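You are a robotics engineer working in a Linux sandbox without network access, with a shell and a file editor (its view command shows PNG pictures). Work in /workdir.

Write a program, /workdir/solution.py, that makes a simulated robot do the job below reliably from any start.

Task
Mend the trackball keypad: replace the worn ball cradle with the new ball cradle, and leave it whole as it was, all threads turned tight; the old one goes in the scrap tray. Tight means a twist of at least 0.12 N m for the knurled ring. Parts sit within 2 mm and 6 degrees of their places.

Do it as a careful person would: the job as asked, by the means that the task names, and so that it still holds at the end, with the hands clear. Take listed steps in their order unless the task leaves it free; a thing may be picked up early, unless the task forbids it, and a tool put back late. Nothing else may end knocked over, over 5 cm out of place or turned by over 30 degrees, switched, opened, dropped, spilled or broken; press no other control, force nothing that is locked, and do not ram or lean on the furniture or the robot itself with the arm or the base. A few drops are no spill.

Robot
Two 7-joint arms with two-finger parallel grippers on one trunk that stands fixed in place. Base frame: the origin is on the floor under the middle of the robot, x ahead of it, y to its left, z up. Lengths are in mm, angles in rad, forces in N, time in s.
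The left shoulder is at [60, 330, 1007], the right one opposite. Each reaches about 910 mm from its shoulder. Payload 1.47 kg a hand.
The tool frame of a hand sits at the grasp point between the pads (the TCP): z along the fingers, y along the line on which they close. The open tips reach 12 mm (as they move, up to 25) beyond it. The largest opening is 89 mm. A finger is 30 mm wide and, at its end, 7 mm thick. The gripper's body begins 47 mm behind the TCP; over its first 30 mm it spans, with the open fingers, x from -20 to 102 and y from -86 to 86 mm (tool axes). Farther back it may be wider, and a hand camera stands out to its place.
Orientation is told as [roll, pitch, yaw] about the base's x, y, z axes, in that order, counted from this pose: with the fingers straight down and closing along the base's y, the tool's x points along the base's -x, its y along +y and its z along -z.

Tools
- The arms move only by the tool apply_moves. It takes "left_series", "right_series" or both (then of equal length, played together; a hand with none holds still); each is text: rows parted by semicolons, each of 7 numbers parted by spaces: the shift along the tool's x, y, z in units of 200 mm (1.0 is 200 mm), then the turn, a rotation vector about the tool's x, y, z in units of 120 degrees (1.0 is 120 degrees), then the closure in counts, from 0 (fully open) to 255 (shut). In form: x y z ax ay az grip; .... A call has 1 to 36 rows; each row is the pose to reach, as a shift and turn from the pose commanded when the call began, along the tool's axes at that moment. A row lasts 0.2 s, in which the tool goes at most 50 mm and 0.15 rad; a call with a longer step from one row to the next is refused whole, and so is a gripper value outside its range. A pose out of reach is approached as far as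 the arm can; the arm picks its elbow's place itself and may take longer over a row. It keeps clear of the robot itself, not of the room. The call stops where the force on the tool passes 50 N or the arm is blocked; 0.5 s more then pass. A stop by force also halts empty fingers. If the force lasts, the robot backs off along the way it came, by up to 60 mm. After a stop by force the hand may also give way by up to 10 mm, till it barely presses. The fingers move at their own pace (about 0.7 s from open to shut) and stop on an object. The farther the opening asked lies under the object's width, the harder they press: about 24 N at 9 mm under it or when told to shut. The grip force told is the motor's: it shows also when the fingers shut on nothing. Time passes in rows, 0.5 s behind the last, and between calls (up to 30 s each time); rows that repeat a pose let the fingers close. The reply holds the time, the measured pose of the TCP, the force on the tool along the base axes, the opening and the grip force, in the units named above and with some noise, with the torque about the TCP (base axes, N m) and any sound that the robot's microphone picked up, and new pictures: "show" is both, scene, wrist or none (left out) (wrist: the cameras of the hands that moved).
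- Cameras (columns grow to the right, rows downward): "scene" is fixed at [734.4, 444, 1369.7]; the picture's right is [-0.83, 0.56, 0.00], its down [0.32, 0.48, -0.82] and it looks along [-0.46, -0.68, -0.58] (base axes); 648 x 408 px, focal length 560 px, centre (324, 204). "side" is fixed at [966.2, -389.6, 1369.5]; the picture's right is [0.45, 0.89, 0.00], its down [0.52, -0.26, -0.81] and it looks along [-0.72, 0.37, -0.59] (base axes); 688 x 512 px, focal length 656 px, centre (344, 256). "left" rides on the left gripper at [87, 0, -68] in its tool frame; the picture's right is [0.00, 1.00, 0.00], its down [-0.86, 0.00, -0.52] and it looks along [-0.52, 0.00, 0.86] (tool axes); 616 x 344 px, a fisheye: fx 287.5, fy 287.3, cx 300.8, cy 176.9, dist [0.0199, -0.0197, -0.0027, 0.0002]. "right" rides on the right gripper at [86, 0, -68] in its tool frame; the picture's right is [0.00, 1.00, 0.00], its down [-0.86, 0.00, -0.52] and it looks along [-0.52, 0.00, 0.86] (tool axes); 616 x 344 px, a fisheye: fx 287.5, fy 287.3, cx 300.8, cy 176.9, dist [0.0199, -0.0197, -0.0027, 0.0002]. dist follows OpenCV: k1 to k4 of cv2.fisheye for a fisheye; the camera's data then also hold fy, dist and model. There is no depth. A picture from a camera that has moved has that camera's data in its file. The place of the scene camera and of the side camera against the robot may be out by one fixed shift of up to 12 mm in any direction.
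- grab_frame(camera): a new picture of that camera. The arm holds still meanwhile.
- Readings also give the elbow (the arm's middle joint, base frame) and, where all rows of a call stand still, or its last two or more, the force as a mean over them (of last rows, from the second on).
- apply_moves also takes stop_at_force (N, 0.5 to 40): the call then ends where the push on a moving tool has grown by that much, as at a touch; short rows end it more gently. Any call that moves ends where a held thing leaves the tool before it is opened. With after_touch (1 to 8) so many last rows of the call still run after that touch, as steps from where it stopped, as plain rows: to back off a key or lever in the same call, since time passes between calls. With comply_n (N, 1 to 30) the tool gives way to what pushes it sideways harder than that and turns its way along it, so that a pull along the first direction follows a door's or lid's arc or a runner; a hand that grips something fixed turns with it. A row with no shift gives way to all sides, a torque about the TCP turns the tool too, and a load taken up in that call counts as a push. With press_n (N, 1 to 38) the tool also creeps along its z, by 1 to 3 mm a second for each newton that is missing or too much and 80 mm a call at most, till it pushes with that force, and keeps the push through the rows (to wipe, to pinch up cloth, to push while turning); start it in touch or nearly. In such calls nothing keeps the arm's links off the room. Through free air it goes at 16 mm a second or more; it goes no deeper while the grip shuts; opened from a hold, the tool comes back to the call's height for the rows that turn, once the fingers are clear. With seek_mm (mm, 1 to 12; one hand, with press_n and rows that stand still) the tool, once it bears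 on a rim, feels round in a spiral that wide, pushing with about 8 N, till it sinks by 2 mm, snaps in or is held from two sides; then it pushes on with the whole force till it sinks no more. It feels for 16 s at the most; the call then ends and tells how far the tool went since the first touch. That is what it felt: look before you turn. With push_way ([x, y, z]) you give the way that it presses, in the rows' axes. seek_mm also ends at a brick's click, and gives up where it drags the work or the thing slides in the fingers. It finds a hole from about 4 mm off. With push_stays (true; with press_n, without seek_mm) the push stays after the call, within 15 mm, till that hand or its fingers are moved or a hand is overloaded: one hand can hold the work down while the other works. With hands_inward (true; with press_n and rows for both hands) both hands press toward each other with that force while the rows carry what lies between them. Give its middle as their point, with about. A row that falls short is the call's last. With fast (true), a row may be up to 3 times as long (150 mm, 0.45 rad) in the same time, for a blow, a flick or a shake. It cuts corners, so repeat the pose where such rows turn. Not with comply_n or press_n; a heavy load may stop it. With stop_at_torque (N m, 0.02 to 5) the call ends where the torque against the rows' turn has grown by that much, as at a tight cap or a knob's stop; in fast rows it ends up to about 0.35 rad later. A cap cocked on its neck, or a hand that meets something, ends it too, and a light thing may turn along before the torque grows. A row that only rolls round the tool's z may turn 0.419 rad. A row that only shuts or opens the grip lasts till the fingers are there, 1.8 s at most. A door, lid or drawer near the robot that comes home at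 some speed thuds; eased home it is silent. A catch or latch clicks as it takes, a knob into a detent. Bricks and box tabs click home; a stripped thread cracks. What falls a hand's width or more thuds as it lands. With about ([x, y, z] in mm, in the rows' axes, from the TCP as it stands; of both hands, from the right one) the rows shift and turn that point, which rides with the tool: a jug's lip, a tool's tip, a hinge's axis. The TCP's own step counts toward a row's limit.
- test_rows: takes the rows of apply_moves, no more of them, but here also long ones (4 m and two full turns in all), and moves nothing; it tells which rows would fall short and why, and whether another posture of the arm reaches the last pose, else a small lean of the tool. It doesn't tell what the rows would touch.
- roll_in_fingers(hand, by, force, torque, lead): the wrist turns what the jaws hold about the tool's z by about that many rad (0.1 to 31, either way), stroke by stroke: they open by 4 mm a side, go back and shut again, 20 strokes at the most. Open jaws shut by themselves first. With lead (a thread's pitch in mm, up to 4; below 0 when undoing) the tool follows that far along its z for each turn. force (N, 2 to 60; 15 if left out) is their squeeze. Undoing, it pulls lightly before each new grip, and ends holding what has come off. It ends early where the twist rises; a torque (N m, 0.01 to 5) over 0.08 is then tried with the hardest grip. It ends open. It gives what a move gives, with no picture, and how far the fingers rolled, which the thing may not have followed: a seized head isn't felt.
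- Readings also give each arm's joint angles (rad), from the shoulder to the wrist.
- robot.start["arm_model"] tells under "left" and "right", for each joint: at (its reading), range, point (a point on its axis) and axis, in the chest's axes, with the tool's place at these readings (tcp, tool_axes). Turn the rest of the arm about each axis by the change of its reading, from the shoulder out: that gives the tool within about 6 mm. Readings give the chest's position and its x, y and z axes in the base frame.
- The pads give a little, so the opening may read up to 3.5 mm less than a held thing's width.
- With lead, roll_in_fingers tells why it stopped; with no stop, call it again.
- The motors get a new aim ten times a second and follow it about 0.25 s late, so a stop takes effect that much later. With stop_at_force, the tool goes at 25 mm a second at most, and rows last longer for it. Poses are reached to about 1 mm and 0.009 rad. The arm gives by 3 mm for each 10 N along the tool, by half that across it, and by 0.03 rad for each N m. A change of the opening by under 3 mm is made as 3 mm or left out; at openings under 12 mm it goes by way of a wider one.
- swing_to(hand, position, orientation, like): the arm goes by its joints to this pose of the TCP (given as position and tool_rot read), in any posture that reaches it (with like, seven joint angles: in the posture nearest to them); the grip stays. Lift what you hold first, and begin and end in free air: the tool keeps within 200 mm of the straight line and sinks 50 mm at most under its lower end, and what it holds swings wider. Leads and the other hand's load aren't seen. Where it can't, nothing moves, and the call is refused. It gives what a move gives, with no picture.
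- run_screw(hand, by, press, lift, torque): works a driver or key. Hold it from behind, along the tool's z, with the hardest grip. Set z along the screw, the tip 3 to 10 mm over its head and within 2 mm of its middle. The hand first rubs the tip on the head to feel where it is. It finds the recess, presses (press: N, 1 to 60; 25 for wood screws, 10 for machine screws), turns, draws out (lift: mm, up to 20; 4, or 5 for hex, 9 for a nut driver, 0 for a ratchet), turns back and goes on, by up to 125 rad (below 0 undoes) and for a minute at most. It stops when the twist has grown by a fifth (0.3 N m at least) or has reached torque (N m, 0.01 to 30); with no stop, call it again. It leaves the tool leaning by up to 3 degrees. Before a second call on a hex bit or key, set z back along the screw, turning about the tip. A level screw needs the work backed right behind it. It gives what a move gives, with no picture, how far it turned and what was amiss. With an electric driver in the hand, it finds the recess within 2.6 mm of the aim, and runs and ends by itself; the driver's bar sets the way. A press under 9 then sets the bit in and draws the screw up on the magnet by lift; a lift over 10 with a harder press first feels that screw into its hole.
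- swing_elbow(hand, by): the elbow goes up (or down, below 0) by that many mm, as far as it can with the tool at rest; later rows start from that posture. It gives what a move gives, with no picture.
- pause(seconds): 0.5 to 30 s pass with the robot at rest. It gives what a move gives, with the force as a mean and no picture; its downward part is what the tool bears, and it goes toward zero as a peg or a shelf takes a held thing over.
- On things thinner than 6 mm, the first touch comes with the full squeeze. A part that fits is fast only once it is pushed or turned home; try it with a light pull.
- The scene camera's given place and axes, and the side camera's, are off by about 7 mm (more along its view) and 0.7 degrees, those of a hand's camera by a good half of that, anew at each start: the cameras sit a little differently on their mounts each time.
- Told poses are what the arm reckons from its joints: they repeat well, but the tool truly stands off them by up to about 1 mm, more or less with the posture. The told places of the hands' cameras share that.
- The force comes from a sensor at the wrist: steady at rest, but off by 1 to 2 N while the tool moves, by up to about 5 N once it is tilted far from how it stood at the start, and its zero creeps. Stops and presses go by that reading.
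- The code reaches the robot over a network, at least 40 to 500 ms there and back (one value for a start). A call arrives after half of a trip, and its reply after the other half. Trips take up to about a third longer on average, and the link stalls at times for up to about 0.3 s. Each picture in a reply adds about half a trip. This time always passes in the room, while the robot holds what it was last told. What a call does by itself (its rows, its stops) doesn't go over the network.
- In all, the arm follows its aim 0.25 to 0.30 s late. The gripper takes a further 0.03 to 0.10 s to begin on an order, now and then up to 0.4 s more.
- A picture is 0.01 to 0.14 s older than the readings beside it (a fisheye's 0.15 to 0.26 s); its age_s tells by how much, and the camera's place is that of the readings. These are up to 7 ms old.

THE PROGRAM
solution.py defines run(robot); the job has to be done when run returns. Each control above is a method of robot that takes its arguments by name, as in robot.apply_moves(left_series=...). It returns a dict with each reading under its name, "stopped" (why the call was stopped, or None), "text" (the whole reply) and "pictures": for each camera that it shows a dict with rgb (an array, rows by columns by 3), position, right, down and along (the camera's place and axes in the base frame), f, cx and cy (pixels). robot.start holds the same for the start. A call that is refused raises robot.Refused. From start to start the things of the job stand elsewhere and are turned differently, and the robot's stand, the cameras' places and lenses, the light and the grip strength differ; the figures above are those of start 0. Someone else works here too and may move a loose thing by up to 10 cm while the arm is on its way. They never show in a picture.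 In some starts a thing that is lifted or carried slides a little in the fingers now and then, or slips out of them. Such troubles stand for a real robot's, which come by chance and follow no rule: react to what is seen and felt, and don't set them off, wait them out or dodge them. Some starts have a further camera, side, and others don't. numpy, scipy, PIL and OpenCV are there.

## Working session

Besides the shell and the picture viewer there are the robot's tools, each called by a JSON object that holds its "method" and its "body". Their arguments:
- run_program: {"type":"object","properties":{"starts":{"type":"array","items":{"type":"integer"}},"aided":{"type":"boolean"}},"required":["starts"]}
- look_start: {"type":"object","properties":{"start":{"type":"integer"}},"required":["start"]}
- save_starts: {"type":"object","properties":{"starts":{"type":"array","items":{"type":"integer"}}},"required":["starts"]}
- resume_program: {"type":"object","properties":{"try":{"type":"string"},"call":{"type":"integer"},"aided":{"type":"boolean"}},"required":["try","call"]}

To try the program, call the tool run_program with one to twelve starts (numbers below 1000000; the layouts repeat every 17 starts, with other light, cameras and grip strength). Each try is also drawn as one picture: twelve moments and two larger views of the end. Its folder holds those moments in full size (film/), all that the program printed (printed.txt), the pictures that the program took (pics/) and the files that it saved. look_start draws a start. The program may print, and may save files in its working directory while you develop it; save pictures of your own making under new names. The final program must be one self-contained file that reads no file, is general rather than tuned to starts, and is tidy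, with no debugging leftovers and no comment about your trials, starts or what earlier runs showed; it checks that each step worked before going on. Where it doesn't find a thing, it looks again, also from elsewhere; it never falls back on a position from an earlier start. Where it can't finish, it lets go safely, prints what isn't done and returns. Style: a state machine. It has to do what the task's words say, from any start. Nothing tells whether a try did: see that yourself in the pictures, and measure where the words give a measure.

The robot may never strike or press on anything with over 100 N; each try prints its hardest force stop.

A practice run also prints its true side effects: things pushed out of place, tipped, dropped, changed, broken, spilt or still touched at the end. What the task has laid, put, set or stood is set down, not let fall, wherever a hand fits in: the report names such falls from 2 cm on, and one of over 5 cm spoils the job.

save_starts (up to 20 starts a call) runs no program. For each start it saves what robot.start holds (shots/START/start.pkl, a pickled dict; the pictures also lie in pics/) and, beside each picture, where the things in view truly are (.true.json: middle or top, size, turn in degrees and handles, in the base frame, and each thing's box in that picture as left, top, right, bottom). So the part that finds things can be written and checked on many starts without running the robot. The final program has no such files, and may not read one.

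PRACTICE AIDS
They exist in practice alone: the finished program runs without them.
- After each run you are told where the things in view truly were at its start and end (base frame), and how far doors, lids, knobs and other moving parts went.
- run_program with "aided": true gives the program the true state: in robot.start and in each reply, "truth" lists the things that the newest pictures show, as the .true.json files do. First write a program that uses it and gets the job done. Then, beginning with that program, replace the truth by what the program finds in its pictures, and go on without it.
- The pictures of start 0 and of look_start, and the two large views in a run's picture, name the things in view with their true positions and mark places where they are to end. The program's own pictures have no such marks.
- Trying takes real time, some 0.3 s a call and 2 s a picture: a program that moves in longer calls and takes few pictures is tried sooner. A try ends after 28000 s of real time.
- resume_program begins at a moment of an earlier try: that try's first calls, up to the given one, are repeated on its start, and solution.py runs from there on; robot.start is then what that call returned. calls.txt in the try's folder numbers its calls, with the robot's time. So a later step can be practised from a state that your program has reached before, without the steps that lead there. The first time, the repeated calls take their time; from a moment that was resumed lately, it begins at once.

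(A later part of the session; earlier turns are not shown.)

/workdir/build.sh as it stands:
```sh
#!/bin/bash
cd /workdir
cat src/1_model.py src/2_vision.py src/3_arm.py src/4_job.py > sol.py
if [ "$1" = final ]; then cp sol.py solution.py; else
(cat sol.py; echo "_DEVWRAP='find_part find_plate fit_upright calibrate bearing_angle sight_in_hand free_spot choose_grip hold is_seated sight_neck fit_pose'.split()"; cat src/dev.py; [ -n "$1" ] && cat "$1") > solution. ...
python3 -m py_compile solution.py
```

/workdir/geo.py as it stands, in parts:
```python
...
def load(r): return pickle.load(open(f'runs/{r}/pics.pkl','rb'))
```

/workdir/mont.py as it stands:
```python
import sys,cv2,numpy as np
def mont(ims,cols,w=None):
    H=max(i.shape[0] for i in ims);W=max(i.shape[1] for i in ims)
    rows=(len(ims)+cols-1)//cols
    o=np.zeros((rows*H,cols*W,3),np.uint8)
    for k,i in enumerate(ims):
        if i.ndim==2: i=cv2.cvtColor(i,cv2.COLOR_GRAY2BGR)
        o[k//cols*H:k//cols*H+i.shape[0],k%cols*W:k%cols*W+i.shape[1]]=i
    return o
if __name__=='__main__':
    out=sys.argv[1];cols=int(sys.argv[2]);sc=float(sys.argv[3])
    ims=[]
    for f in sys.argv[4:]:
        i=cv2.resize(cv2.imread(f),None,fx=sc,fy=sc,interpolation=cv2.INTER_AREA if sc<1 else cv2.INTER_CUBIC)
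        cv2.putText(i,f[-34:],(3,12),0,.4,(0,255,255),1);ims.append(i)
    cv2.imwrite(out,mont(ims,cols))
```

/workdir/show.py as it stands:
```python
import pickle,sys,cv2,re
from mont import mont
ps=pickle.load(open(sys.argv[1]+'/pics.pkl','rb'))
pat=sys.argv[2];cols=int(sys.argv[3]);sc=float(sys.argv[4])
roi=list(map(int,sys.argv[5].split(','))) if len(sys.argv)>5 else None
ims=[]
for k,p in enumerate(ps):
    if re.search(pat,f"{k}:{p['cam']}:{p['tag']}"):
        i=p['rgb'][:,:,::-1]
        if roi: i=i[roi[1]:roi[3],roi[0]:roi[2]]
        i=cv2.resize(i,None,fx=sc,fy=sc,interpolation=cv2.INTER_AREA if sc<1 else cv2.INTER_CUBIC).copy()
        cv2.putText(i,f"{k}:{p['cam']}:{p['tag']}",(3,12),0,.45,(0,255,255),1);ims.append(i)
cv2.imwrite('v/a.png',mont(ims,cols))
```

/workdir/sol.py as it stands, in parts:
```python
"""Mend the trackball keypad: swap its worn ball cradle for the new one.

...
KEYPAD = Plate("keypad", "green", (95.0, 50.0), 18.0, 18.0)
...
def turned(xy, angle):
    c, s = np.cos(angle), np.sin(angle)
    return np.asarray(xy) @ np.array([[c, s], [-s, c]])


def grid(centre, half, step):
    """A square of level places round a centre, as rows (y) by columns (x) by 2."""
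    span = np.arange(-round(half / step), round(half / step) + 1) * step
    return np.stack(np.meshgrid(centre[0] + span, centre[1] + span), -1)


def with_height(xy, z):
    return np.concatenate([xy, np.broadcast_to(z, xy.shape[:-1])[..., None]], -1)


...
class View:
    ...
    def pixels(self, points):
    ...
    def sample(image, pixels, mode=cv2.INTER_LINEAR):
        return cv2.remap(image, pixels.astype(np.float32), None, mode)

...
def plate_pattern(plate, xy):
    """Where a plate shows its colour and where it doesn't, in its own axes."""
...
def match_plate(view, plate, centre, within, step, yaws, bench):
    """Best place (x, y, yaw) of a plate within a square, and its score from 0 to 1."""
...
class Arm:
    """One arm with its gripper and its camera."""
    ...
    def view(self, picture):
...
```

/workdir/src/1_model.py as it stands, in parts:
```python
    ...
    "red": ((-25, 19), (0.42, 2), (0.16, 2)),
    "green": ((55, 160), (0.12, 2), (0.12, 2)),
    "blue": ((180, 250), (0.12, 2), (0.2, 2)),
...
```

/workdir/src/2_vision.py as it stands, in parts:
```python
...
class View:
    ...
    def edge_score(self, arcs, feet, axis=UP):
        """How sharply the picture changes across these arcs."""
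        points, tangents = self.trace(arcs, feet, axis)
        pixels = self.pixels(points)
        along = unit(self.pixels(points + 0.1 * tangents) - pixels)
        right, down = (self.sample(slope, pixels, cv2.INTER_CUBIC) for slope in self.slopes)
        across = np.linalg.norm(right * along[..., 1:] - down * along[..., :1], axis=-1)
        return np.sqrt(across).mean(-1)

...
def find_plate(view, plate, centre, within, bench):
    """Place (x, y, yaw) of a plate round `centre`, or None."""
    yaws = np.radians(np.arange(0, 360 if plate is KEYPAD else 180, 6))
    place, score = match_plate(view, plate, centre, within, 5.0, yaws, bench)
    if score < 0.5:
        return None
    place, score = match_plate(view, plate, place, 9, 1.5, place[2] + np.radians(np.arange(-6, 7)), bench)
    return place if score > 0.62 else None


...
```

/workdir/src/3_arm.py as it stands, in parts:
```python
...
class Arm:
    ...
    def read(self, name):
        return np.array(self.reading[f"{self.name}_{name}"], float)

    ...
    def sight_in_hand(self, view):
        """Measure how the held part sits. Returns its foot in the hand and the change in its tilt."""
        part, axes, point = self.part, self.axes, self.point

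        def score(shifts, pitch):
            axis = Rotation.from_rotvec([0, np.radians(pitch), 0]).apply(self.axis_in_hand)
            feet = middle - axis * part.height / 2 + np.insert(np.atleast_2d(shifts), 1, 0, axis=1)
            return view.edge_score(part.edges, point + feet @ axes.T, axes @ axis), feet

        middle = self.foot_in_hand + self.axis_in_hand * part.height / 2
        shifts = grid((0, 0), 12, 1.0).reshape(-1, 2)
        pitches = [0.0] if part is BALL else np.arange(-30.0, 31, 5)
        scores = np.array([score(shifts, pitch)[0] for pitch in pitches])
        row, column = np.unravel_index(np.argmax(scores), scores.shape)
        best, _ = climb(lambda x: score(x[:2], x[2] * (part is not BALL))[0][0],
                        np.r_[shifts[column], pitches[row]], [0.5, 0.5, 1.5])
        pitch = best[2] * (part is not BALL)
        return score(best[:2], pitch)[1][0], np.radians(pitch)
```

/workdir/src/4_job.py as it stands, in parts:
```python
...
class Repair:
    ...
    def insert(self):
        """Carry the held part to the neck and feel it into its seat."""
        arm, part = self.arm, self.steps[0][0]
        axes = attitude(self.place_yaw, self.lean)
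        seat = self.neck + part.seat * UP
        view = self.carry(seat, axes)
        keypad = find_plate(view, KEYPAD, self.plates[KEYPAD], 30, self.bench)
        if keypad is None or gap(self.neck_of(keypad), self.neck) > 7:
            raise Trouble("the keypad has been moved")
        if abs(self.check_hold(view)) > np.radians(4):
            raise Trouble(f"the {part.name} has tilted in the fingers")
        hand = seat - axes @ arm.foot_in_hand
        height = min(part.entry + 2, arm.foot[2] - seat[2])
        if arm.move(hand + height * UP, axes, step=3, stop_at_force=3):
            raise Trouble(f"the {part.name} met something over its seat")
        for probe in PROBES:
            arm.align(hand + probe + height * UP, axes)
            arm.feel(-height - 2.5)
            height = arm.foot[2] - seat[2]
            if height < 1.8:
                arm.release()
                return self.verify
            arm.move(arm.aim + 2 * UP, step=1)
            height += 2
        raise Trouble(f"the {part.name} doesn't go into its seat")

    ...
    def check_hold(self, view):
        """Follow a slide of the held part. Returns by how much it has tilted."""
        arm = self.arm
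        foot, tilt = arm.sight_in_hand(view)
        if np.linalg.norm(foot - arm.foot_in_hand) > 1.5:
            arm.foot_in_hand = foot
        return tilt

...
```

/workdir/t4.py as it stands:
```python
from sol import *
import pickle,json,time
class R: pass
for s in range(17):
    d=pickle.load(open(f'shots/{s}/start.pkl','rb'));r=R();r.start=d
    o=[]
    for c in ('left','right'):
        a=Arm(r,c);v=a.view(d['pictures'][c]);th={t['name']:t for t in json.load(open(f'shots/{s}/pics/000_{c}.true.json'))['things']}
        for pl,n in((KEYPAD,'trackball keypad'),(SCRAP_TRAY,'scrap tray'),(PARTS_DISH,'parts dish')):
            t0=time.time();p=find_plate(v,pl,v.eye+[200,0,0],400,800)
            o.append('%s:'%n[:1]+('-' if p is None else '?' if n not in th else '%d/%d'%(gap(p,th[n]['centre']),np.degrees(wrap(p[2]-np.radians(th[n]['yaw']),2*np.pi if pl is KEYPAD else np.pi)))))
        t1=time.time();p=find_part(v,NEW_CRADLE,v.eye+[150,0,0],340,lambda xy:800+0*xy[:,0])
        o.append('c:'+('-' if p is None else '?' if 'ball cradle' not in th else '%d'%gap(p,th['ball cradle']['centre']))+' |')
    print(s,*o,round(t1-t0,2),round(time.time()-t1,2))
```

View /workdir/runs/010_start0/film.png

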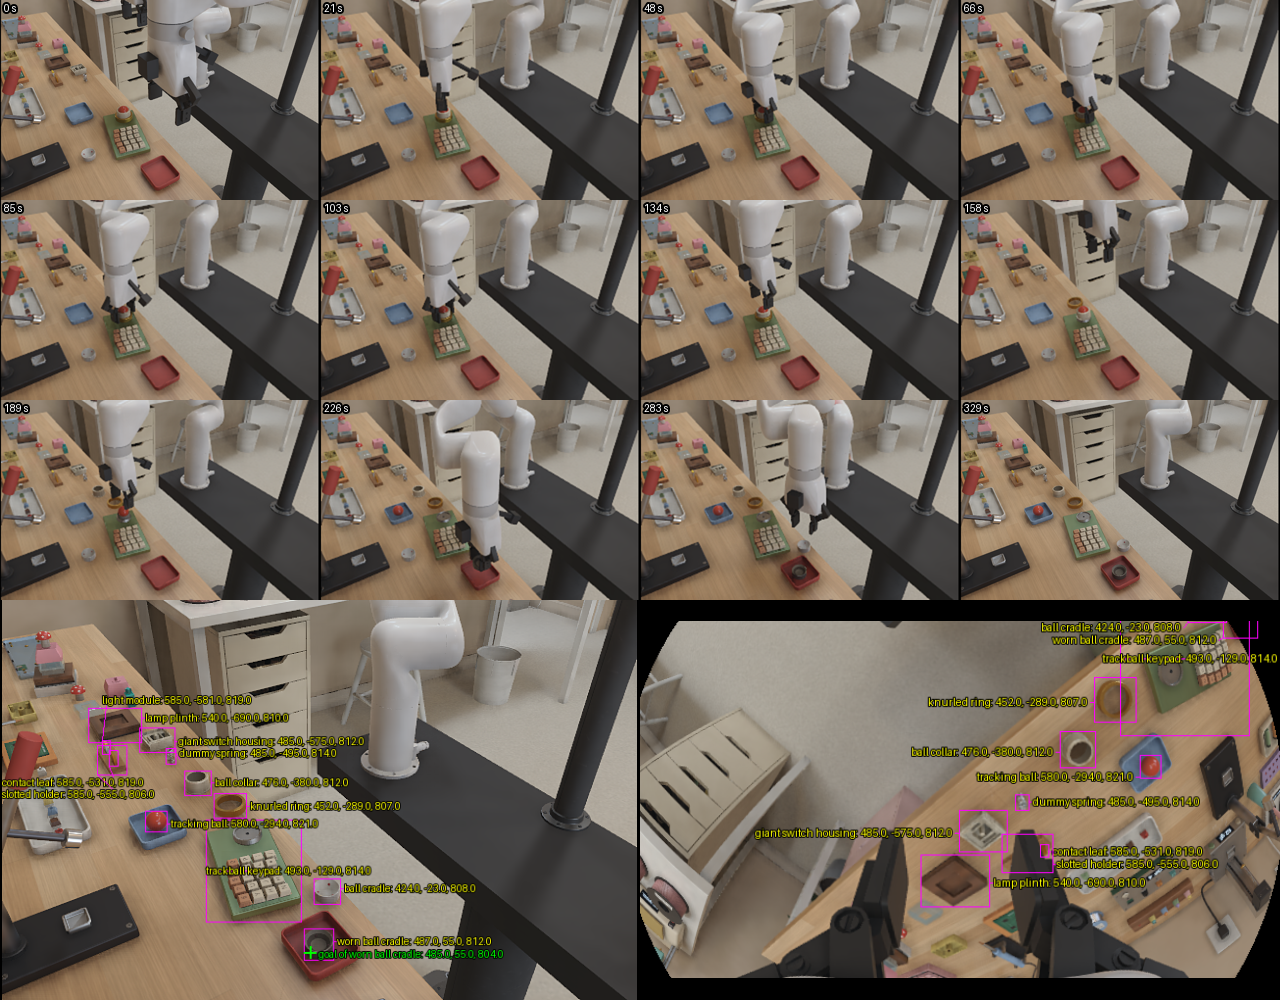

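```bash
cd /workdir && python3 show.py runs/010_start0 '^(14|18|23|27|32|37):' 2 2 150,130,460,344 && grep -v '^      #' runs/010_start0/log.txt | cut -c1-170 | sed -n 230,275p
```

```text
   pic 39
   fit_upright .. [422.43, -18.1, 800.04] 5 -> ([424.85, -18.96, 800.04] 2.19)
   fit_upright .. [326.43, -6.1, 800.04] 5 -> ([332.04, -3.35, 800.04] 0.76)
   fit_upright .. [370.43, -98.1, 800.04] 5 -> ([377.2, -91.9, 800.04] 0.66)
   fit_upright .. [378.43, 69.9, 800.04] 5 -> ([377.44, 69.93, 800.04] 1.06)
   fit_upright .. [370.43, -78.1, 800.04] 5 -> ([369.64, -73.19, 800.04] 0.60)
   find_part new ball cradle [426.43, -18.1, 800.04] 130 <lambda> -> [424.85, -18.96, 800.04]
   bearing_angle [424.85, -18.96, 800.04] -> -0.34
   choose_grip new ball cradle [424.85, -18.96, 800.04] [468.89, -184.67, 800.04] the keypad's neck -> (0.46 -1.01 0.00)
   hold new ball cradle [424.85, -18.96, 800.04] -> None
      TRUE ball cradle [426.0, -19.0, 815.0] -139.0 0
== insert new ball cradle right call 149 t 293.9
      TRUE ball cradle [425.0, -19.0, 850.0] -139.0 0
      TRUE ball cradle [469.0, -185.0, 850.0] 138.0 0
   pic 40
   find_plate keypad [498.0, -126.0, 4.49] 30 800.04 -> [496.5, -131.0, 4.49]
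   sight_in_hand  -> ([-1.64, 0.0, 8.1] -0.54)
!! TROUBLE the new ball cradle has tilted in the fingers call 151
== recover new ball cradle right call 151 t 298.9
      TRUE ball cradle [469.0, -184.0, 850.0] 138.0 0
      TRUE ball cradle [469.0, -184.0, 875.0] 138.0 0
      TRUE ball cradle [430.0, -185.0, 929.0] 138.0 0
   pic 41
!! TROUBLE there is no free spot on the bench call 154
== recover new ball cradle right call 154 t 302.6
      TRUE ball cradle [389.0, -185.0, 928.0] 138.0 0
   pic 42
!! TROUBLE there is no free spot on the bench call 156
== recover new ball cradle right call 156 t 305.3
      TRUE ball cradle [350.0, -185.0, 928.0] 138.0 0
   pic 43
!! TROUBLE there is no free spot on the bench call 158
== give_up new ball cradle right call 158 t 307.7
      TRUE ball cradle [309.0, -185.0, 929.0] 138.0 0
   pic 44
   free_spot [350.33, -186.15, 921.6] (.) -> [426.33, -22.15, 800.04]
      TRUE ball cradle [425.0, -23.0, 849.0] -140.0 0
   pic 45
      TRUE ball cradle [425.0, -23.0, 849.0] -139.0 0
      TRUE ball cradle [425.0, -23.0, 812.0] -139.0 0
      TRUE ball cradle [424.0, -23.0, 808.0] -139.0 0
```

View /workdir/v/a.png

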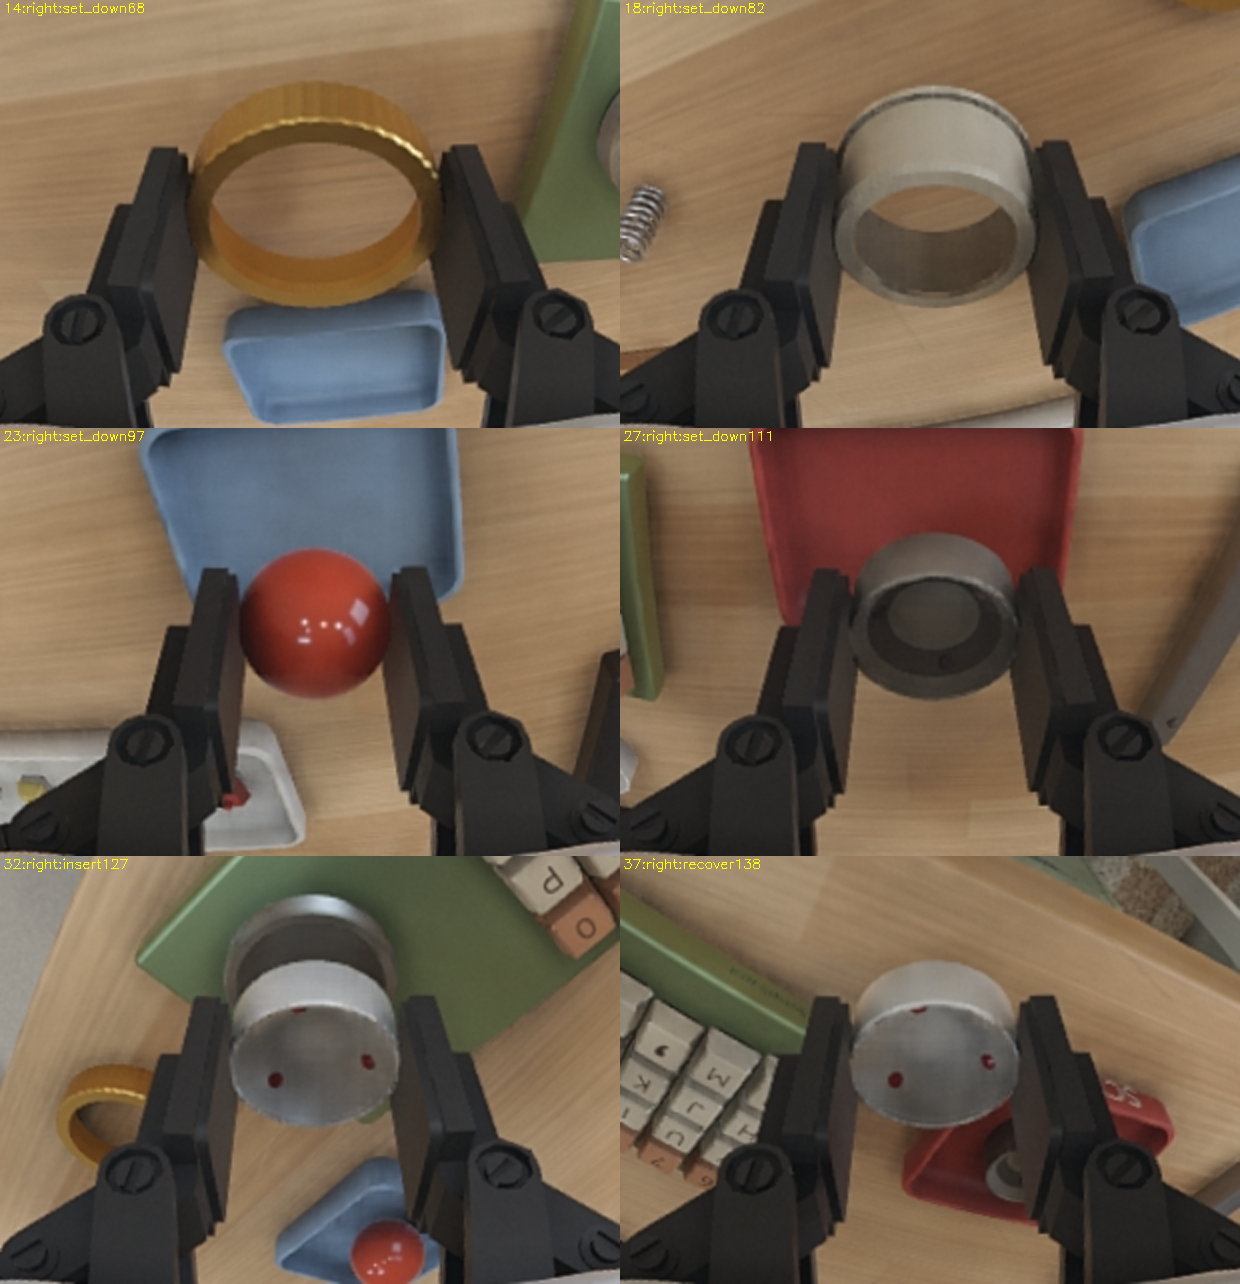

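```bash
cd /workdir && cat > t5.py <<'E'
from sol import *
import pickle,json
from mont import mont
class R: pass
ims=[]
for s in range(17):
    d=pickle.load(open(f'shots/{s}/start.pkl','rb'));r=R();r.start=d
    for c in ('right',):
        a=Arm(r,c);v=a.view(d['pictures'][c]);th={t['name']:t for t in json.load(open(f'shots/{s}/pics/000_{c}.true.json'))['things']}
        k=th['trackball keypad'];ctr=np.array(k['centre']);yaw=np.radians(k['yaw'])
        g=grid((0,0),100,3).reshape(-1,2);col,_=plate_pattern(KEYPAD,g);g=g[(col>0)&(np.abs(g)<[88,44]).all(1)&(g[:,0]>10)]
        px=v.pixels(with_height(ctr[:2]+turned(g,yaw),817.)[None])
        print(s,c,[np.round(np.percentile(v.sample(ch,px),[25,50,75]),2).tolist() for ch in v.hsv], match_plate(v,KEYPAD,ctr,12,1.5,yaw+np.radians(np.arange(-3,4)),800)[1].round(2))
        u,w=v.pixels(ctr).astype(int)
        im=np.uint8(np.clip(v.balanced,0,1)*255)[:,:,::-1]
        im=cv2.getRectSubPix(np.ascontiguousarray(im),(200,130),(float(u),float(w)));cv2.putText(im,str(s),(3,12),0,.45,(0,255,255),1);ims.append(im)
cv2.imwrite('v/a.png',mont(ims,6))
E
python3 t5.py
```

```text
0 right [[49.84, 67.01, 69.85], [0.31, 0.32, 0.34], [0.34, 0.35, 0.41]] 0.67
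1 right [[27.65, 64.77, 68.25], [0.31, 0.32, 0.41], [0.33, 0.36, 0.52]] 0.63
2 right [[58.61, 66.39, 68.43], [0.33, 0.34, 0.35], [0.35, 0.37, 0.41]] 0.68
3 right [[25.11, 61.64, 73.04], [0.3, 0.32, 0.4], [0.34, 0.37, 0.61]] 0.65
4 right [[43.62, 65.56, 69.42], [0.32, 0.33, 0.35], [0.36, 0.4, 0.51]] 0.6
5 right [[56.82, 70.58, 73.5], [0.3, 0.32, 0.33], [0.31, 0.33, 0.37]] 0.73
6 right [[21.07, 63.1, 71.88], [0.29, 0.31, 0.46], [0.35, 0.42, 0.58]] 0.64
7 right [[58.88, 65.74, 67.73], [0.32, 0.34, 0.35], [0.34, 0.36, 0.39]] 0.65
8 right [[57.9, 64.35, 69.16], [0.3, 0.33, 0.35], [0.34, 0.36, 0.39]] 0.67
9 right [[55.24, 65.66, 70.11], [0.32, 0.33, 0.36], [0.29, 0.3, 0.32]] 0.66
10 right [[45.15, 60.23, 64.23], [0.35, 0.36, 0.4], [0.32, 0.35, 0.44]] 0.59
11 right [[21.05, 27.82, 47.38], [0.21, 0.27, 0.37], [0.19, 0.27, 0.39]] 0.38
12 right [[35.13, 59.38, 64.39], [0.33, 0.34, 0.37], [0.34, 0.37, 0.53]] 0.58
13 right [[15.97, 48.53, 66.0], [0.34, 0.36, 0.51], [0.35, 0.39, 0.58]] 0.54
14 right [[28.37, 41.48, 66.02], [0.31, 0.34, 0.43], [0.35, 0.42, 0.53]] 0.62
15 right [[28.36, 44.73, 69.18], [0.27, 0.32, 0.38], [0.31, 0.38, 0.53]] 0.63
16 right [[48.92, 67.65, 72.07], [0.3, 0.32, 0.34], [0.35, 0.37, 0.43]] 0.69
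```

View /workdir/v/a.png

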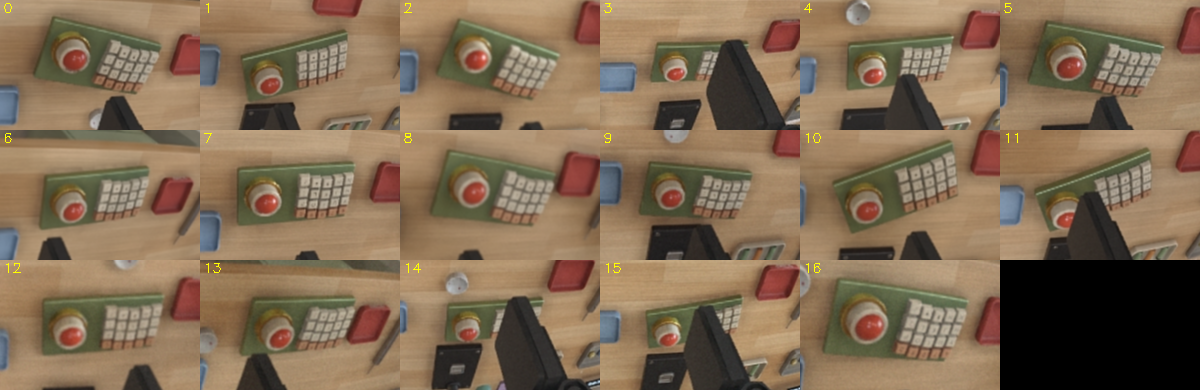

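```bash
cd /workdir && python3 - <<'E'
import re
p='src/1_model.py';s=open(p).read()
s=s.replace('"green": ((55, 160), (0.12, 2), (0.12, 2))','"green": ((47, 160), (0.12, 0.55), (0.12, 0.7))')
open(p,'w').write(s)
p='src/2_vision.py';s=open(p).read()
s=s.replace("if score < 0.5:\n        return None\n    place","if score < 0.4:\n        return None\n    place").replace("score > 0.62","score > 0.55")
s=s.replace("return np.sqrt(across).mean(-1)","return np.sqrt(across / (1 + across / 12)).mean(-1)")
open(p,'w').write(s)
p='src/3_arm.py';s=open(p).read()
s=s.replace("scores = np.array([score(shifts, pitch)[0] for pitch in pitches])","scores = np.array([score(shifts, pitch)[0] * (1 - 0.005 * abs(pitch) - 0.01 * np.hypot(*shifts.T)) for pitch in pitches])")
open(p,'w').write(s)
p='src/4_job.py';s=open(p).read()
s=s.replace("if np.linalg.norm(foot - arm.foot_in_hand) > 1.5:","if np.linalg.norm(foot - arm.foot_in_hand) > 6:").replace("> np.radians(4):","> np.radians(7):")
open(p,'w').write(s)
E
./build.sh && python3 t4.py
```

```text
0 t:8/0 s:5/0 p:5/0 c:4 | t:5/0 s:7/0 p:7/0 c:247 | 0.06 0.08
1 t:2/1 s:1/2 p:3/0 c:404 | t:9/0 s:10/2 p:9/-1 c:6 | 0.06 0.08
2 t:7/0 s:3/0 p:8/0 c:7 | t:572/107 s:6/0 p:2/0 c:2 | 0.06 0.08
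3 t:320/86 s:11/0 p:- c:800 | t:274/90 s:3/0 p:? c:3 | 0.06 0.09
4 t:- s:3/0 p:13/0 c:8 | t:- s:2/0 p:4/1 c:2 | 0.06 0.08
5 t:5/0 s:2/0 p:7/0 c:2 | t:3/-1 s:2/0 p:1/0 c:0 | 0.06 0.08
6 t:1/0 s:3/0 p:- c:- | t:10/0 s:- p:13/0 c:10 | 0.06 0.08
7 t:3/0 s:0/0 p:4/0 c:1 | t:3/0 s:2/0 p:4/0 c:3 | 0.06 0.08
8 t:8/0 s:7/0 p:5/0 c:7 | t:1/-1 s:2/0 p:4/0 c:3 | 0.06 0.07
9 t:5/0 s:2/0 p:6/0 c:1 | t:- s:7/0 p:2/1 c:5 | 0.06 0.08
10 t:9/0 s:4/0 p:6/0 c:5 | t:- s:6/0 p:6/1 c:6 | 0.06 0.08
11 t:- s:3/0 p:- c:5 | t:3/-178 s:2/0 p:2/0 c:3 | 0.06 0.08
12 t:8/0 s:7/0 p:7/0 c:4 | t:9/0 s:11/0 p:6/0 c:5 | 0.06 0.08
13 t:- s:5/0 p:- c:8 | t:65/-90 s:17/-90 p:9/0 c:3 | 0.06 0.08
14 t:328/88 s:6/0 p:- c:4 | t:86/89 s:15/0 p:13/0 c:14 | 0.05 0.08
15 t:325/81 s:4/0 p:- c:13 | t:77/86 s:14/0 p:7/-90 c:6 | 0.06 0.09
16 t:4/0 s:1/0 p:6/0 c:3 | t:6/0 s:7/0 p:5/0 c:0 | 0.06 0.07
```

{"method": "run_program", "body": {"starts": [0,1,2,4], "aided": true}}

```text
start 0: the program ran to its end; ended at 742 s after 439 calls; force stops 0; side effects: none; picture: runs/011_start0/film.png
truly, at the start (base frame, mm): trackball keypad middle [493.0, -129.0, 814.0], turned -102.0 degrees; ball cradle middle [619.0, -103.0, 808.0], turned -157.0 degrees; tracking ball middle [468.0, -185.0, 844.0], turned -102.0 degrees; ball collar middle [468.0, -185.0, 838.0], turned -102.0 degrees; knurled ring middle [468.0, -185.0, 825.0], turned -102.0 degrees; scrap tray inside top [485.0, 55.0, 804.0], turned -90.0 degrees; scrap tray middle [485.0, 55.0, 809.0], turned -90.0 degrees; electric screwdriver middle [545.0, 157.0, 808.0], turned -10.0 degrees; water jug middle [550.0, 340.0, 884.0], turned 90.0 degrees; switch opener lever middle [751.0, -140.0, 1016.0], turned to 60.0 degrees (shut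 60.0, open 0.0); parts dish middle [580.0, -295.0, 809.0], turned -90.0 degrees; dummy spring middle [485.0, -495.0, 814.0], turned -90.0 degrees; rechargeable battery middle [770.0, 107.0, 811.0], turned -90.0 degrees; rechargeable battery middle [772.0, 70.0, 811.0], turned -91.0 degrees; battery tray middle [770.0, 70.0, 810.0], turned -90.0 degrees; rechargeable battery middle [770.0, 34.0, 811.0], turned -90.0 degrees
truly, at the end (base frame, mm): trackball keypad middle [493.0, -127.0, 814.0], turned -103.0 degrees; ball cradle middle [468.0, -183.0, 830.0], turned 145.0 degrees; tracking ball middle [468.0, -183.0, 844.0], turned -98.0 degrees; ball collar middle [468.0, -183.0, 838.0], turned -95.0 degrees; knurled ring middle [468.0, -182.0, 825.0], turned 151.0 degrees; worn ball cradle middle [487.0, 55.0, 812.0], turned -108.0 degrees; scrap tray inside top [485.0, 55.0, 804.0], turned -90.0 degrees; dummy spring middle [485.0, -495.0, 814.0], turned -90.0 degrees; giant switch housing middle [485.0, -575.0, 812.0], turned -87.0 degrees; water jug middle [550.0, 340.0, 884.0], turned 90.0 degrees; contact leaf middle [585.0, -531.0, 819.0], turned -90.0 degrees; light module middle [585.0, -581.0, 819.0], turned -90.0 degrees; slotted holder middle [585.0, -555.0, 806.0], turned -90.0 degrees; lamp plinth middle [540.0, -690.0, 810.0], turned -90.0 degrees
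truly, parts that move: switch opener lever turns from 60 (shut) to 0 (open) degrees: 60 at the start, 60 to 60 on the way, 60 at the end
insert: the knurled ring doesn't go into its seat
The ring is tight at 0.42 N m.
The keypad is mended, and the worn cradle is in the scrap tray.

start 1: the program ran to its end; ended at 526 s after 276 calls; force stops 0; side effects: opener was pushed out of place; picture: runs/011_start1/film.png
truly, at the start (base frame, mm): trackball keypad middle [585.0, -13.0, 814.0], turned -74.0 degrees; ball cradle middle [450.0, -310.0, 808.0], turned 62.0 degrees; tracking ball middle [590.0, -74.0, 844.0], turned -74.0 degrees; ball collar middle [590.0, -74.0, 838.0], turned -74.0 degrees; knurled ring middle [590.0, -74.0, 825.0], turned -74.0 degrees; scrap tray inside top [444.0, 30.0, 804.0], turned 88.0 degrees; scrap tray middle [444.0, 30.0, 809.0], turned 88.0 degrees; electric screwdriver middle [545.0, 257.0, 808.0], turned -10.0 degrees; dummy spring middle [485.0, -395.0, 814.0], turned -90.0 degrees; parts dish middle [580.0, -195.0, 809.0], turned -90.0 degrees; switch opener lever middle [751.0, -40.0, 1016.0], turned to 60.0 degrees (shut 60.0, open 0.0); giant switch housing middle [485.0, -475.0, 812.0], turned -87.0 degrees; contact leaf middle [585.0, -431.0, 819.0], turned -90.0 degrees; slotted holder middle [585.0, -455.0, 806.0], turned -90.0 degrees; light module middle [585.0, -481.0, 819.0], turned -90.0 degrees; water jug middle [550.0, 440.0, 884.0], turned 90.0 degrees
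truly, at the end (base frame, mm): trackball keypad middle [586.0, -14.0, 814.0], turned -74.0 degrees; ball cradle middle [590.0, -75.0, 830.0], turned 47.0 degrees; tracking ball middle [590.0, -75.0, 844.0], turned -75.0 degrees; ball collar middle [590.0, -75.0, 838.0], turned -75.0 degrees; knurled ring middle [590.0, -75.0, 825.0], turned -47.0 degrees; worn ball cradle middle [445.0, 31.0, 812.0], turned -85.0 degrees; scrap tray inside top [444.0, 30.0, 804.0], turned 88.0 degrees; water jug middle [550.0, 440.0, 884.0], turned 90.0 degrees; giant switch housing middle [485.0, -475.0, 812.0], turned -87.0 degrees; dummy spring middle [485.0, -395.0, 814.0], turned -90.0 degrees; lamp plinth middle [540.0, -590.0, 810.0], turned -90.0 degrees; light module middle [585.0, -481.0, 819.0], turned -90.0 degrees; contact leaf middle [585.0, -431.0, 819.0], turned -90.0 degrees; slotted holder middle [585.0, -455.0, 806.0], turned -90.0 degrees; electric screwdriver middle [545.0, 257.0, 808.0], turned -10.0 degrees
truly, parts that move: switch opener lever turns from 60 (shut) to 0 (open) degrees: 60 at the start, 60 to 60 on the way, 60 at the end; switch force tester power button slides from 0 (shut) to 2 (open) mm: -0 at the start, -0 to 1.3 on the way, 1.3 at the end; switch force tester start button slides from 0 (shut) to 2 (open) mm: -0 at the start, -0 to -0 on the way, -0 at the end; switch force tester probe slides from 0 (shut) to 46 (open) mm: 0 at the start, 0 to 0 on the way, 0 at the end; hot-swap board test button slides from 0 (shut) to 2 (open) mm: -0 at the start, -0 to -0 on the way, -0 at the end
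fetch: the new ball cradle isn't where it was seen
tighten: the ring is tight before it is down
The ring is tight at 0.54 N m.
The keypad is mended, and the worn cradle is in the scrap tray.

start 2: the program ran to its end; ended at 608 s after 296 calls; force stops 0; side effects: none; picture: runs/011_start2/film.png
truly, at the start (base frame, mm): trackball keypad middle [515.0, 32.0, 814.0], turned -107.0 degrees; ball cradle middle [415.0, -167.0, 808.0], turned 87.0 degrees; tracking ball middle [486.0, -22.0, 844.0], turned -107.0 degrees; ball collar middle [486.0, -22.0, 838.0], turned -107.0 degrees; knurled ring middle [486.0, -22.0, 825.0], turned -107.0 degrees; scrap tray inside top [435.0, 205.0, 804.0], turned -90.0 degrees; scrap tray middle [435.0, 205.0, 809.0], turned -90.0 degrees; electric screwdriver middle [495.0, 307.0, 808.0], turned -10.0 degrees; switch opener lever middle [701.0, 10.0, 1016.0], turned to 60.0 degrees (shut 60.0, open 0.0); parts dish middle [530.0, -145.0, 809.0], turned -90.0 degrees; dummy spring middle [435.0, -345.0, 814.0], turned -90.0 degrees; contact leaf middle [535.0, -381.0, 819.0], turned -90.0 degrees; water jug middle [500.0, 490.0, 884.0], turned 90.0 degrees; giant switch housing middle [435.0, -425.0, 812.0], turned -87.0 degrees; keyboard switch middle [670.0, -209.0, 812.0], turned -84.0 degrees
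truly, at the end (base frame, mm): trackball keypad middle [514.0, 31.0, 814.0], turned -107.0 degrees; ball cradle middle [485.0, -22.0, 830.0], turned 132.0 degrees; tracking ball middle [485.0, -22.0, 844.0], turned -112.0 degrees; ball collar middle [484.0, -22.0, 838.0], turned -107.0 degrees; knurled ring middle [485.0, -23.0, 825.0], turned -87.0 degrees; worn ball cradle middle [437.0, 205.0, 812.0], turned -128.0 degrees; scrap tray inside top [435.0, 205.0, 804.0], turned -90.0 degrees; water jug middle [500.0, 490.0, 884.0], turned 90.0 degrees; giant switch housing middle [435.0, -425.0, 812.0], turned -87.0 degrees; dummy spring middle [435.0, -345.0, 814.0], turned -90.0 degrees; lamp plinth middle [490.0, -540.0, 810.0], turned -90.0 degrees; light module middle [535.0, -431.0, 819.0], turned -90.0 degrees; contact leaf middle [535.0, -381.0, 819.0], turned -90.0 degrees; electric screwdriver middle [495.0, 307.0, 808.0], turned -10.0 degrees; slotted holder middle [535.0, -405.0, 806.0], turned -90.0 degrees; scrap tray middle [435.0, 205.0, 809.0], turned -90.0 degrees
truly, parts that move: switch opener lever turns from 60 (shut) to 0 (open) degrees: 60 at the start, 60 to 60 on the way, 60 at the end
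fetch: the knurled ring sticks
insert: the keypad has been moved
fetch: the fingers didn't find the knurled ring
tighten: the ring is tight before it is down
The ring is tight at 0.46 N m.
The keypad is mended, and the worn cradle is in the scrap tray.

start 4: the program ran to its end; ended at 426 s after 225 calls; force stops 0; side effects: track dish was pushed out of place; picture: runs/011_start4/film.png
truly, at the start (base frame, mm): trackball keypad middle [603.0, -53.0, 814.0], turned -85.0 degrees; ball cradle middle [503.0, -145.0, 808.0], turned 13.0 degrees; tracking ball middle [597.0, -114.0, 844.0], turned -85.0 degrees; ball collar middle [597.0, -114.0, 838.0], turned -85.0 degrees; knurled ring middle [597.0, -114.0, 825.0], turned -85.0 degrees; scrap tray inside top [535.0, 105.0, 804.0], turned -90.0 degrees; scrap tray middle [535.0, 105.0, 809.0], turned -90.0 degrees; electric screwdriver middle [595.0, 207.0, 808.0], turned -10.0 degrees; dummy spring middle [535.0, -445.0, 814.0], turned -90.0 degrees; parts dish middle [630.0, -245.0, 809.0], turned -90.0 degrees; water jug middle [600.0, 390.0, 884.0], turned 90.0 degrees; giant switch housing middle [535.0, -525.0, 812.0], turned -87.0 degrees; contact leaf middle [635.0, -481.0, 819.0], turned -90.0 degrees
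truly, at the end (base frame, mm): trackball keypad middle [597.0, -170.0, 814.0], turned 102.0 degrees; ball cradle middle [613.0, -291.0, 808.0], turned -123.0 degrees; tracking ball middle [708.0, -251.0, 821.0], turned 13.0 degrees; ball collar middle [580.0, -7.0, 812.0], turned 119.0 degrees; knurled ring middle [489.0, -86.0, 807.0], turned 94.0 degrees; worn ball cradle middle [538.0, 107.0, 812.0], turned 95.0 degrees; scrap tray inside top [535.0, 105.0, 804.0], turned -90.0 degrees; dummy spring middle [535.0, -445.0, 814.0], turned -90.0 degrees; giant switch housing middle [535.0, -525.0, 812.0], turned -87.0 degrees; water jug middle [600.0, 390.0, 884.0], turned 90.0 degrees; contact leaf middle [635.0, -481.0, 819.0], turned -90.0 degrees; light module middle [635.0, -531.0, 819.0], turned -90.0 degrees
truly, parts that move: switch opener lever turns from 60 (shut) to 0 (open) degrees: 60 at the start, 60 to 60 on the way, 60 at the end
fetch: the knurled ring sticks
fetch: the fingers met something beside the new ball cradle
fetch: the fingers met something beside the new ball cradle
fetch: the fingers met something beside the new ball cradle
fetch: the fingers met something beside the new ball cradle
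fetch: the fingers met something beside the new ball cradle
fetch: the fingers met something beside the new ball cradle
fetch: the fingers met something beside the new ball cradle
fetch: the fingers met something beside the new ball cradle
Not done: the new ball cradle to the keypad's neck.
Not done: the tracking ball to the keypad's neck.
Not done: the ball collar to the keypad's neck.
Not done: the knurled ring to the keypad's neck.
Not done: tightening the ring on the mended keypad.
```

```bash
cd /workdir && cat > lg.sh <<'E'
#!/bin/bash
# lg.sh RUN [from-call to-call] : short log, or full log between calls
if [ -z "$2" ]; then grep -E '^(==|!!)|Traceback|Error|sound|heard' runs/$1/log.txt | cut -c1-110; else
awk -v a=$2 -v b=$3 '/^      # /{n=$2} n>=a&&n<=b' runs/$1/log.txt | sed 's/^ *//; s/, /,/g' | cut -c1-190; fi
E
chmod +x lg.sh; ./lg.sh 011_start4 | head -40; grep -n 'TRUE trackball\|TRUE parts\|TRUE ball cr' runs/011_start4/log.txt | head -40
```

```text
== survey knurled ring right call 0 t 0.0
== unscrew knurled ring right call 6 t 15.9
== fetch knurled ring right call 102 t 205.7
!! TROUBLE the knurled ring sticks call 109
== recover knurled ring right call 109 t 217.0
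== fetch knurled ring right call 119 t 235.9
== set_down knurled ring right call 125 t 247.9
== verify knurled ring right call 131 t 258.1
== fetch ball collar right call 132 t 259.5
== set_down ball collar right call 139 t 270.9
== verify ball collar right call 145 t 282.1
== fetch tracking ball right call 146 t 283.5
== set_down tracking ball right call 153 t 294.9
== verify tracking ball right call 159 t 306.9
== fetch worn ball cradle right call 161 t 311.3
== set_down worn ball cradle right call 168 t 322.4
== verify worn ball cradle right call 174 t 333.9
== fetch new ball cradle right call 176 t 337.2
!! TROUBLE the fingers met something beside the new ball cradle call 183
== recover new ball cradle right call 183 t 349.3
== fetch new ball cradle right call 184 t 350.9
!! TROUBLE the fingers met something beside the new ball cradle call 189
== recover new ball cradle right call 189 t 359.5
== fetch new ball cradle right call 190 t 361.1
!! TROUBLE the fingers met something beside the new ball cradle call 195
== recover new ball cradle right call 195 t 370.6
== fetch new ball cradle right call 196 t 372.6
!! TROUBLE the fingers met something beside the new ball cradle call 201
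== recover new ball cradle right call 201 t 381.5
== fetch new ball cradle right call 202 t 383.1
!! TROUBLE the fingers met something beside the new ball cradle call 206
== recover new ball cradle right call 206 t 391.0
== fetch new ball cradle right call 207 t 392.6
!! TROUBLE the fingers met something beside the new ball cradle call 211
== recover new ball cradle right call 211 t 399.9
== fetch new ball cradle right call 212 t 401.5
!! TROUBLE the fingers met something beside the new ball cradle call 217
== recover new ball cradle right call 217 t 410.6
== fetch new ball cradle right call 218 t 412.2
!! TROUBLE the fingers met something beside the new ball cradle call 223
1:      TRUE trackball keypad [603.0, -53.0, 814.0] -85.0 0
2:      TRUE ball cradle [503.0, -145.0, 808.0] 13.0 0
7:      TRUE parts dish [630.0, -245.0, 809.0] -90.0 0
73:      TRUE trackball keypad [604.0, -53.0, 814.0] -85.0 0
79:      TRUE trackball keypad [604.0, -53.0, 814.0] -84.0 0
103:      TRUE trackball keypad [605.0, -53.0, 814.0] -84.0 0
108:      TRUE trackball keypad [604.0, -53.0, 814.0] -84.0 0
125:      TRUE trackball keypad [605.0, -53.0, 814.0] -84.0 0
141:      TRUE trackball keypad [605.0, -52.0, 814.0] -84.0 0
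149:      TRUE trackball keypad [606.0, -52.0, 814.0] -83.0 0
160:      TRUE trackball keypad [605.0, -52.0, 814.0] -84.0 0
172:      TRUE trackball keypad [604.0, -53.0, 814.0] -84.0 0
179:      TRUE trackball keypad [605.0, -52.0, 814.0] -84.0 0
192:      TRUE trackball keypad [605.0, -50.0, 814.0] -84.0 0
202:      TRUE trackball keypad [554.0, -68.0, 814.0] -33.0 0
208:      TRUE trackball keypad [553.0, -68.0, 814.0] -33.0 0
214:      TRUE trackball keypad [537.0, -138.0, 814.0] 35.0 0
215:      TRUE ball cradle [530.0, -227.0, 808.0] -27.0 0
227:      TRUE trackball keypad [538.0, -137.0, 814.0] 35.0 0
228:      TRUE ball cradle [531.0, -227.0, 808.0] -28.0 0
233:      TRUE trackball keypad [598.0, -174.0, 814.0] 103.0 0
234:      TRUE ball cradle [613.0, -291.0, 808.0] -123.0 0
238:      TRUE parts dish [707.0, -250.0, 809.0] -101.0 0
240:      TRUE trackball keypad [598.0, -174.0, 814.0] 102.0 0
264:      TRUE trackball keypad [597.0, -171.0, 814.0] 102.0 0
271:      TRUE trackball keypad [598.0, -171.0, 814.0] 102.0 0
340:      TRUE trackball keypad [597.0, -171.0, 814.0] 102.0 0
529:      TRUE trackball keypad [597.0, -170.0, 814.0] 102.0 0
```

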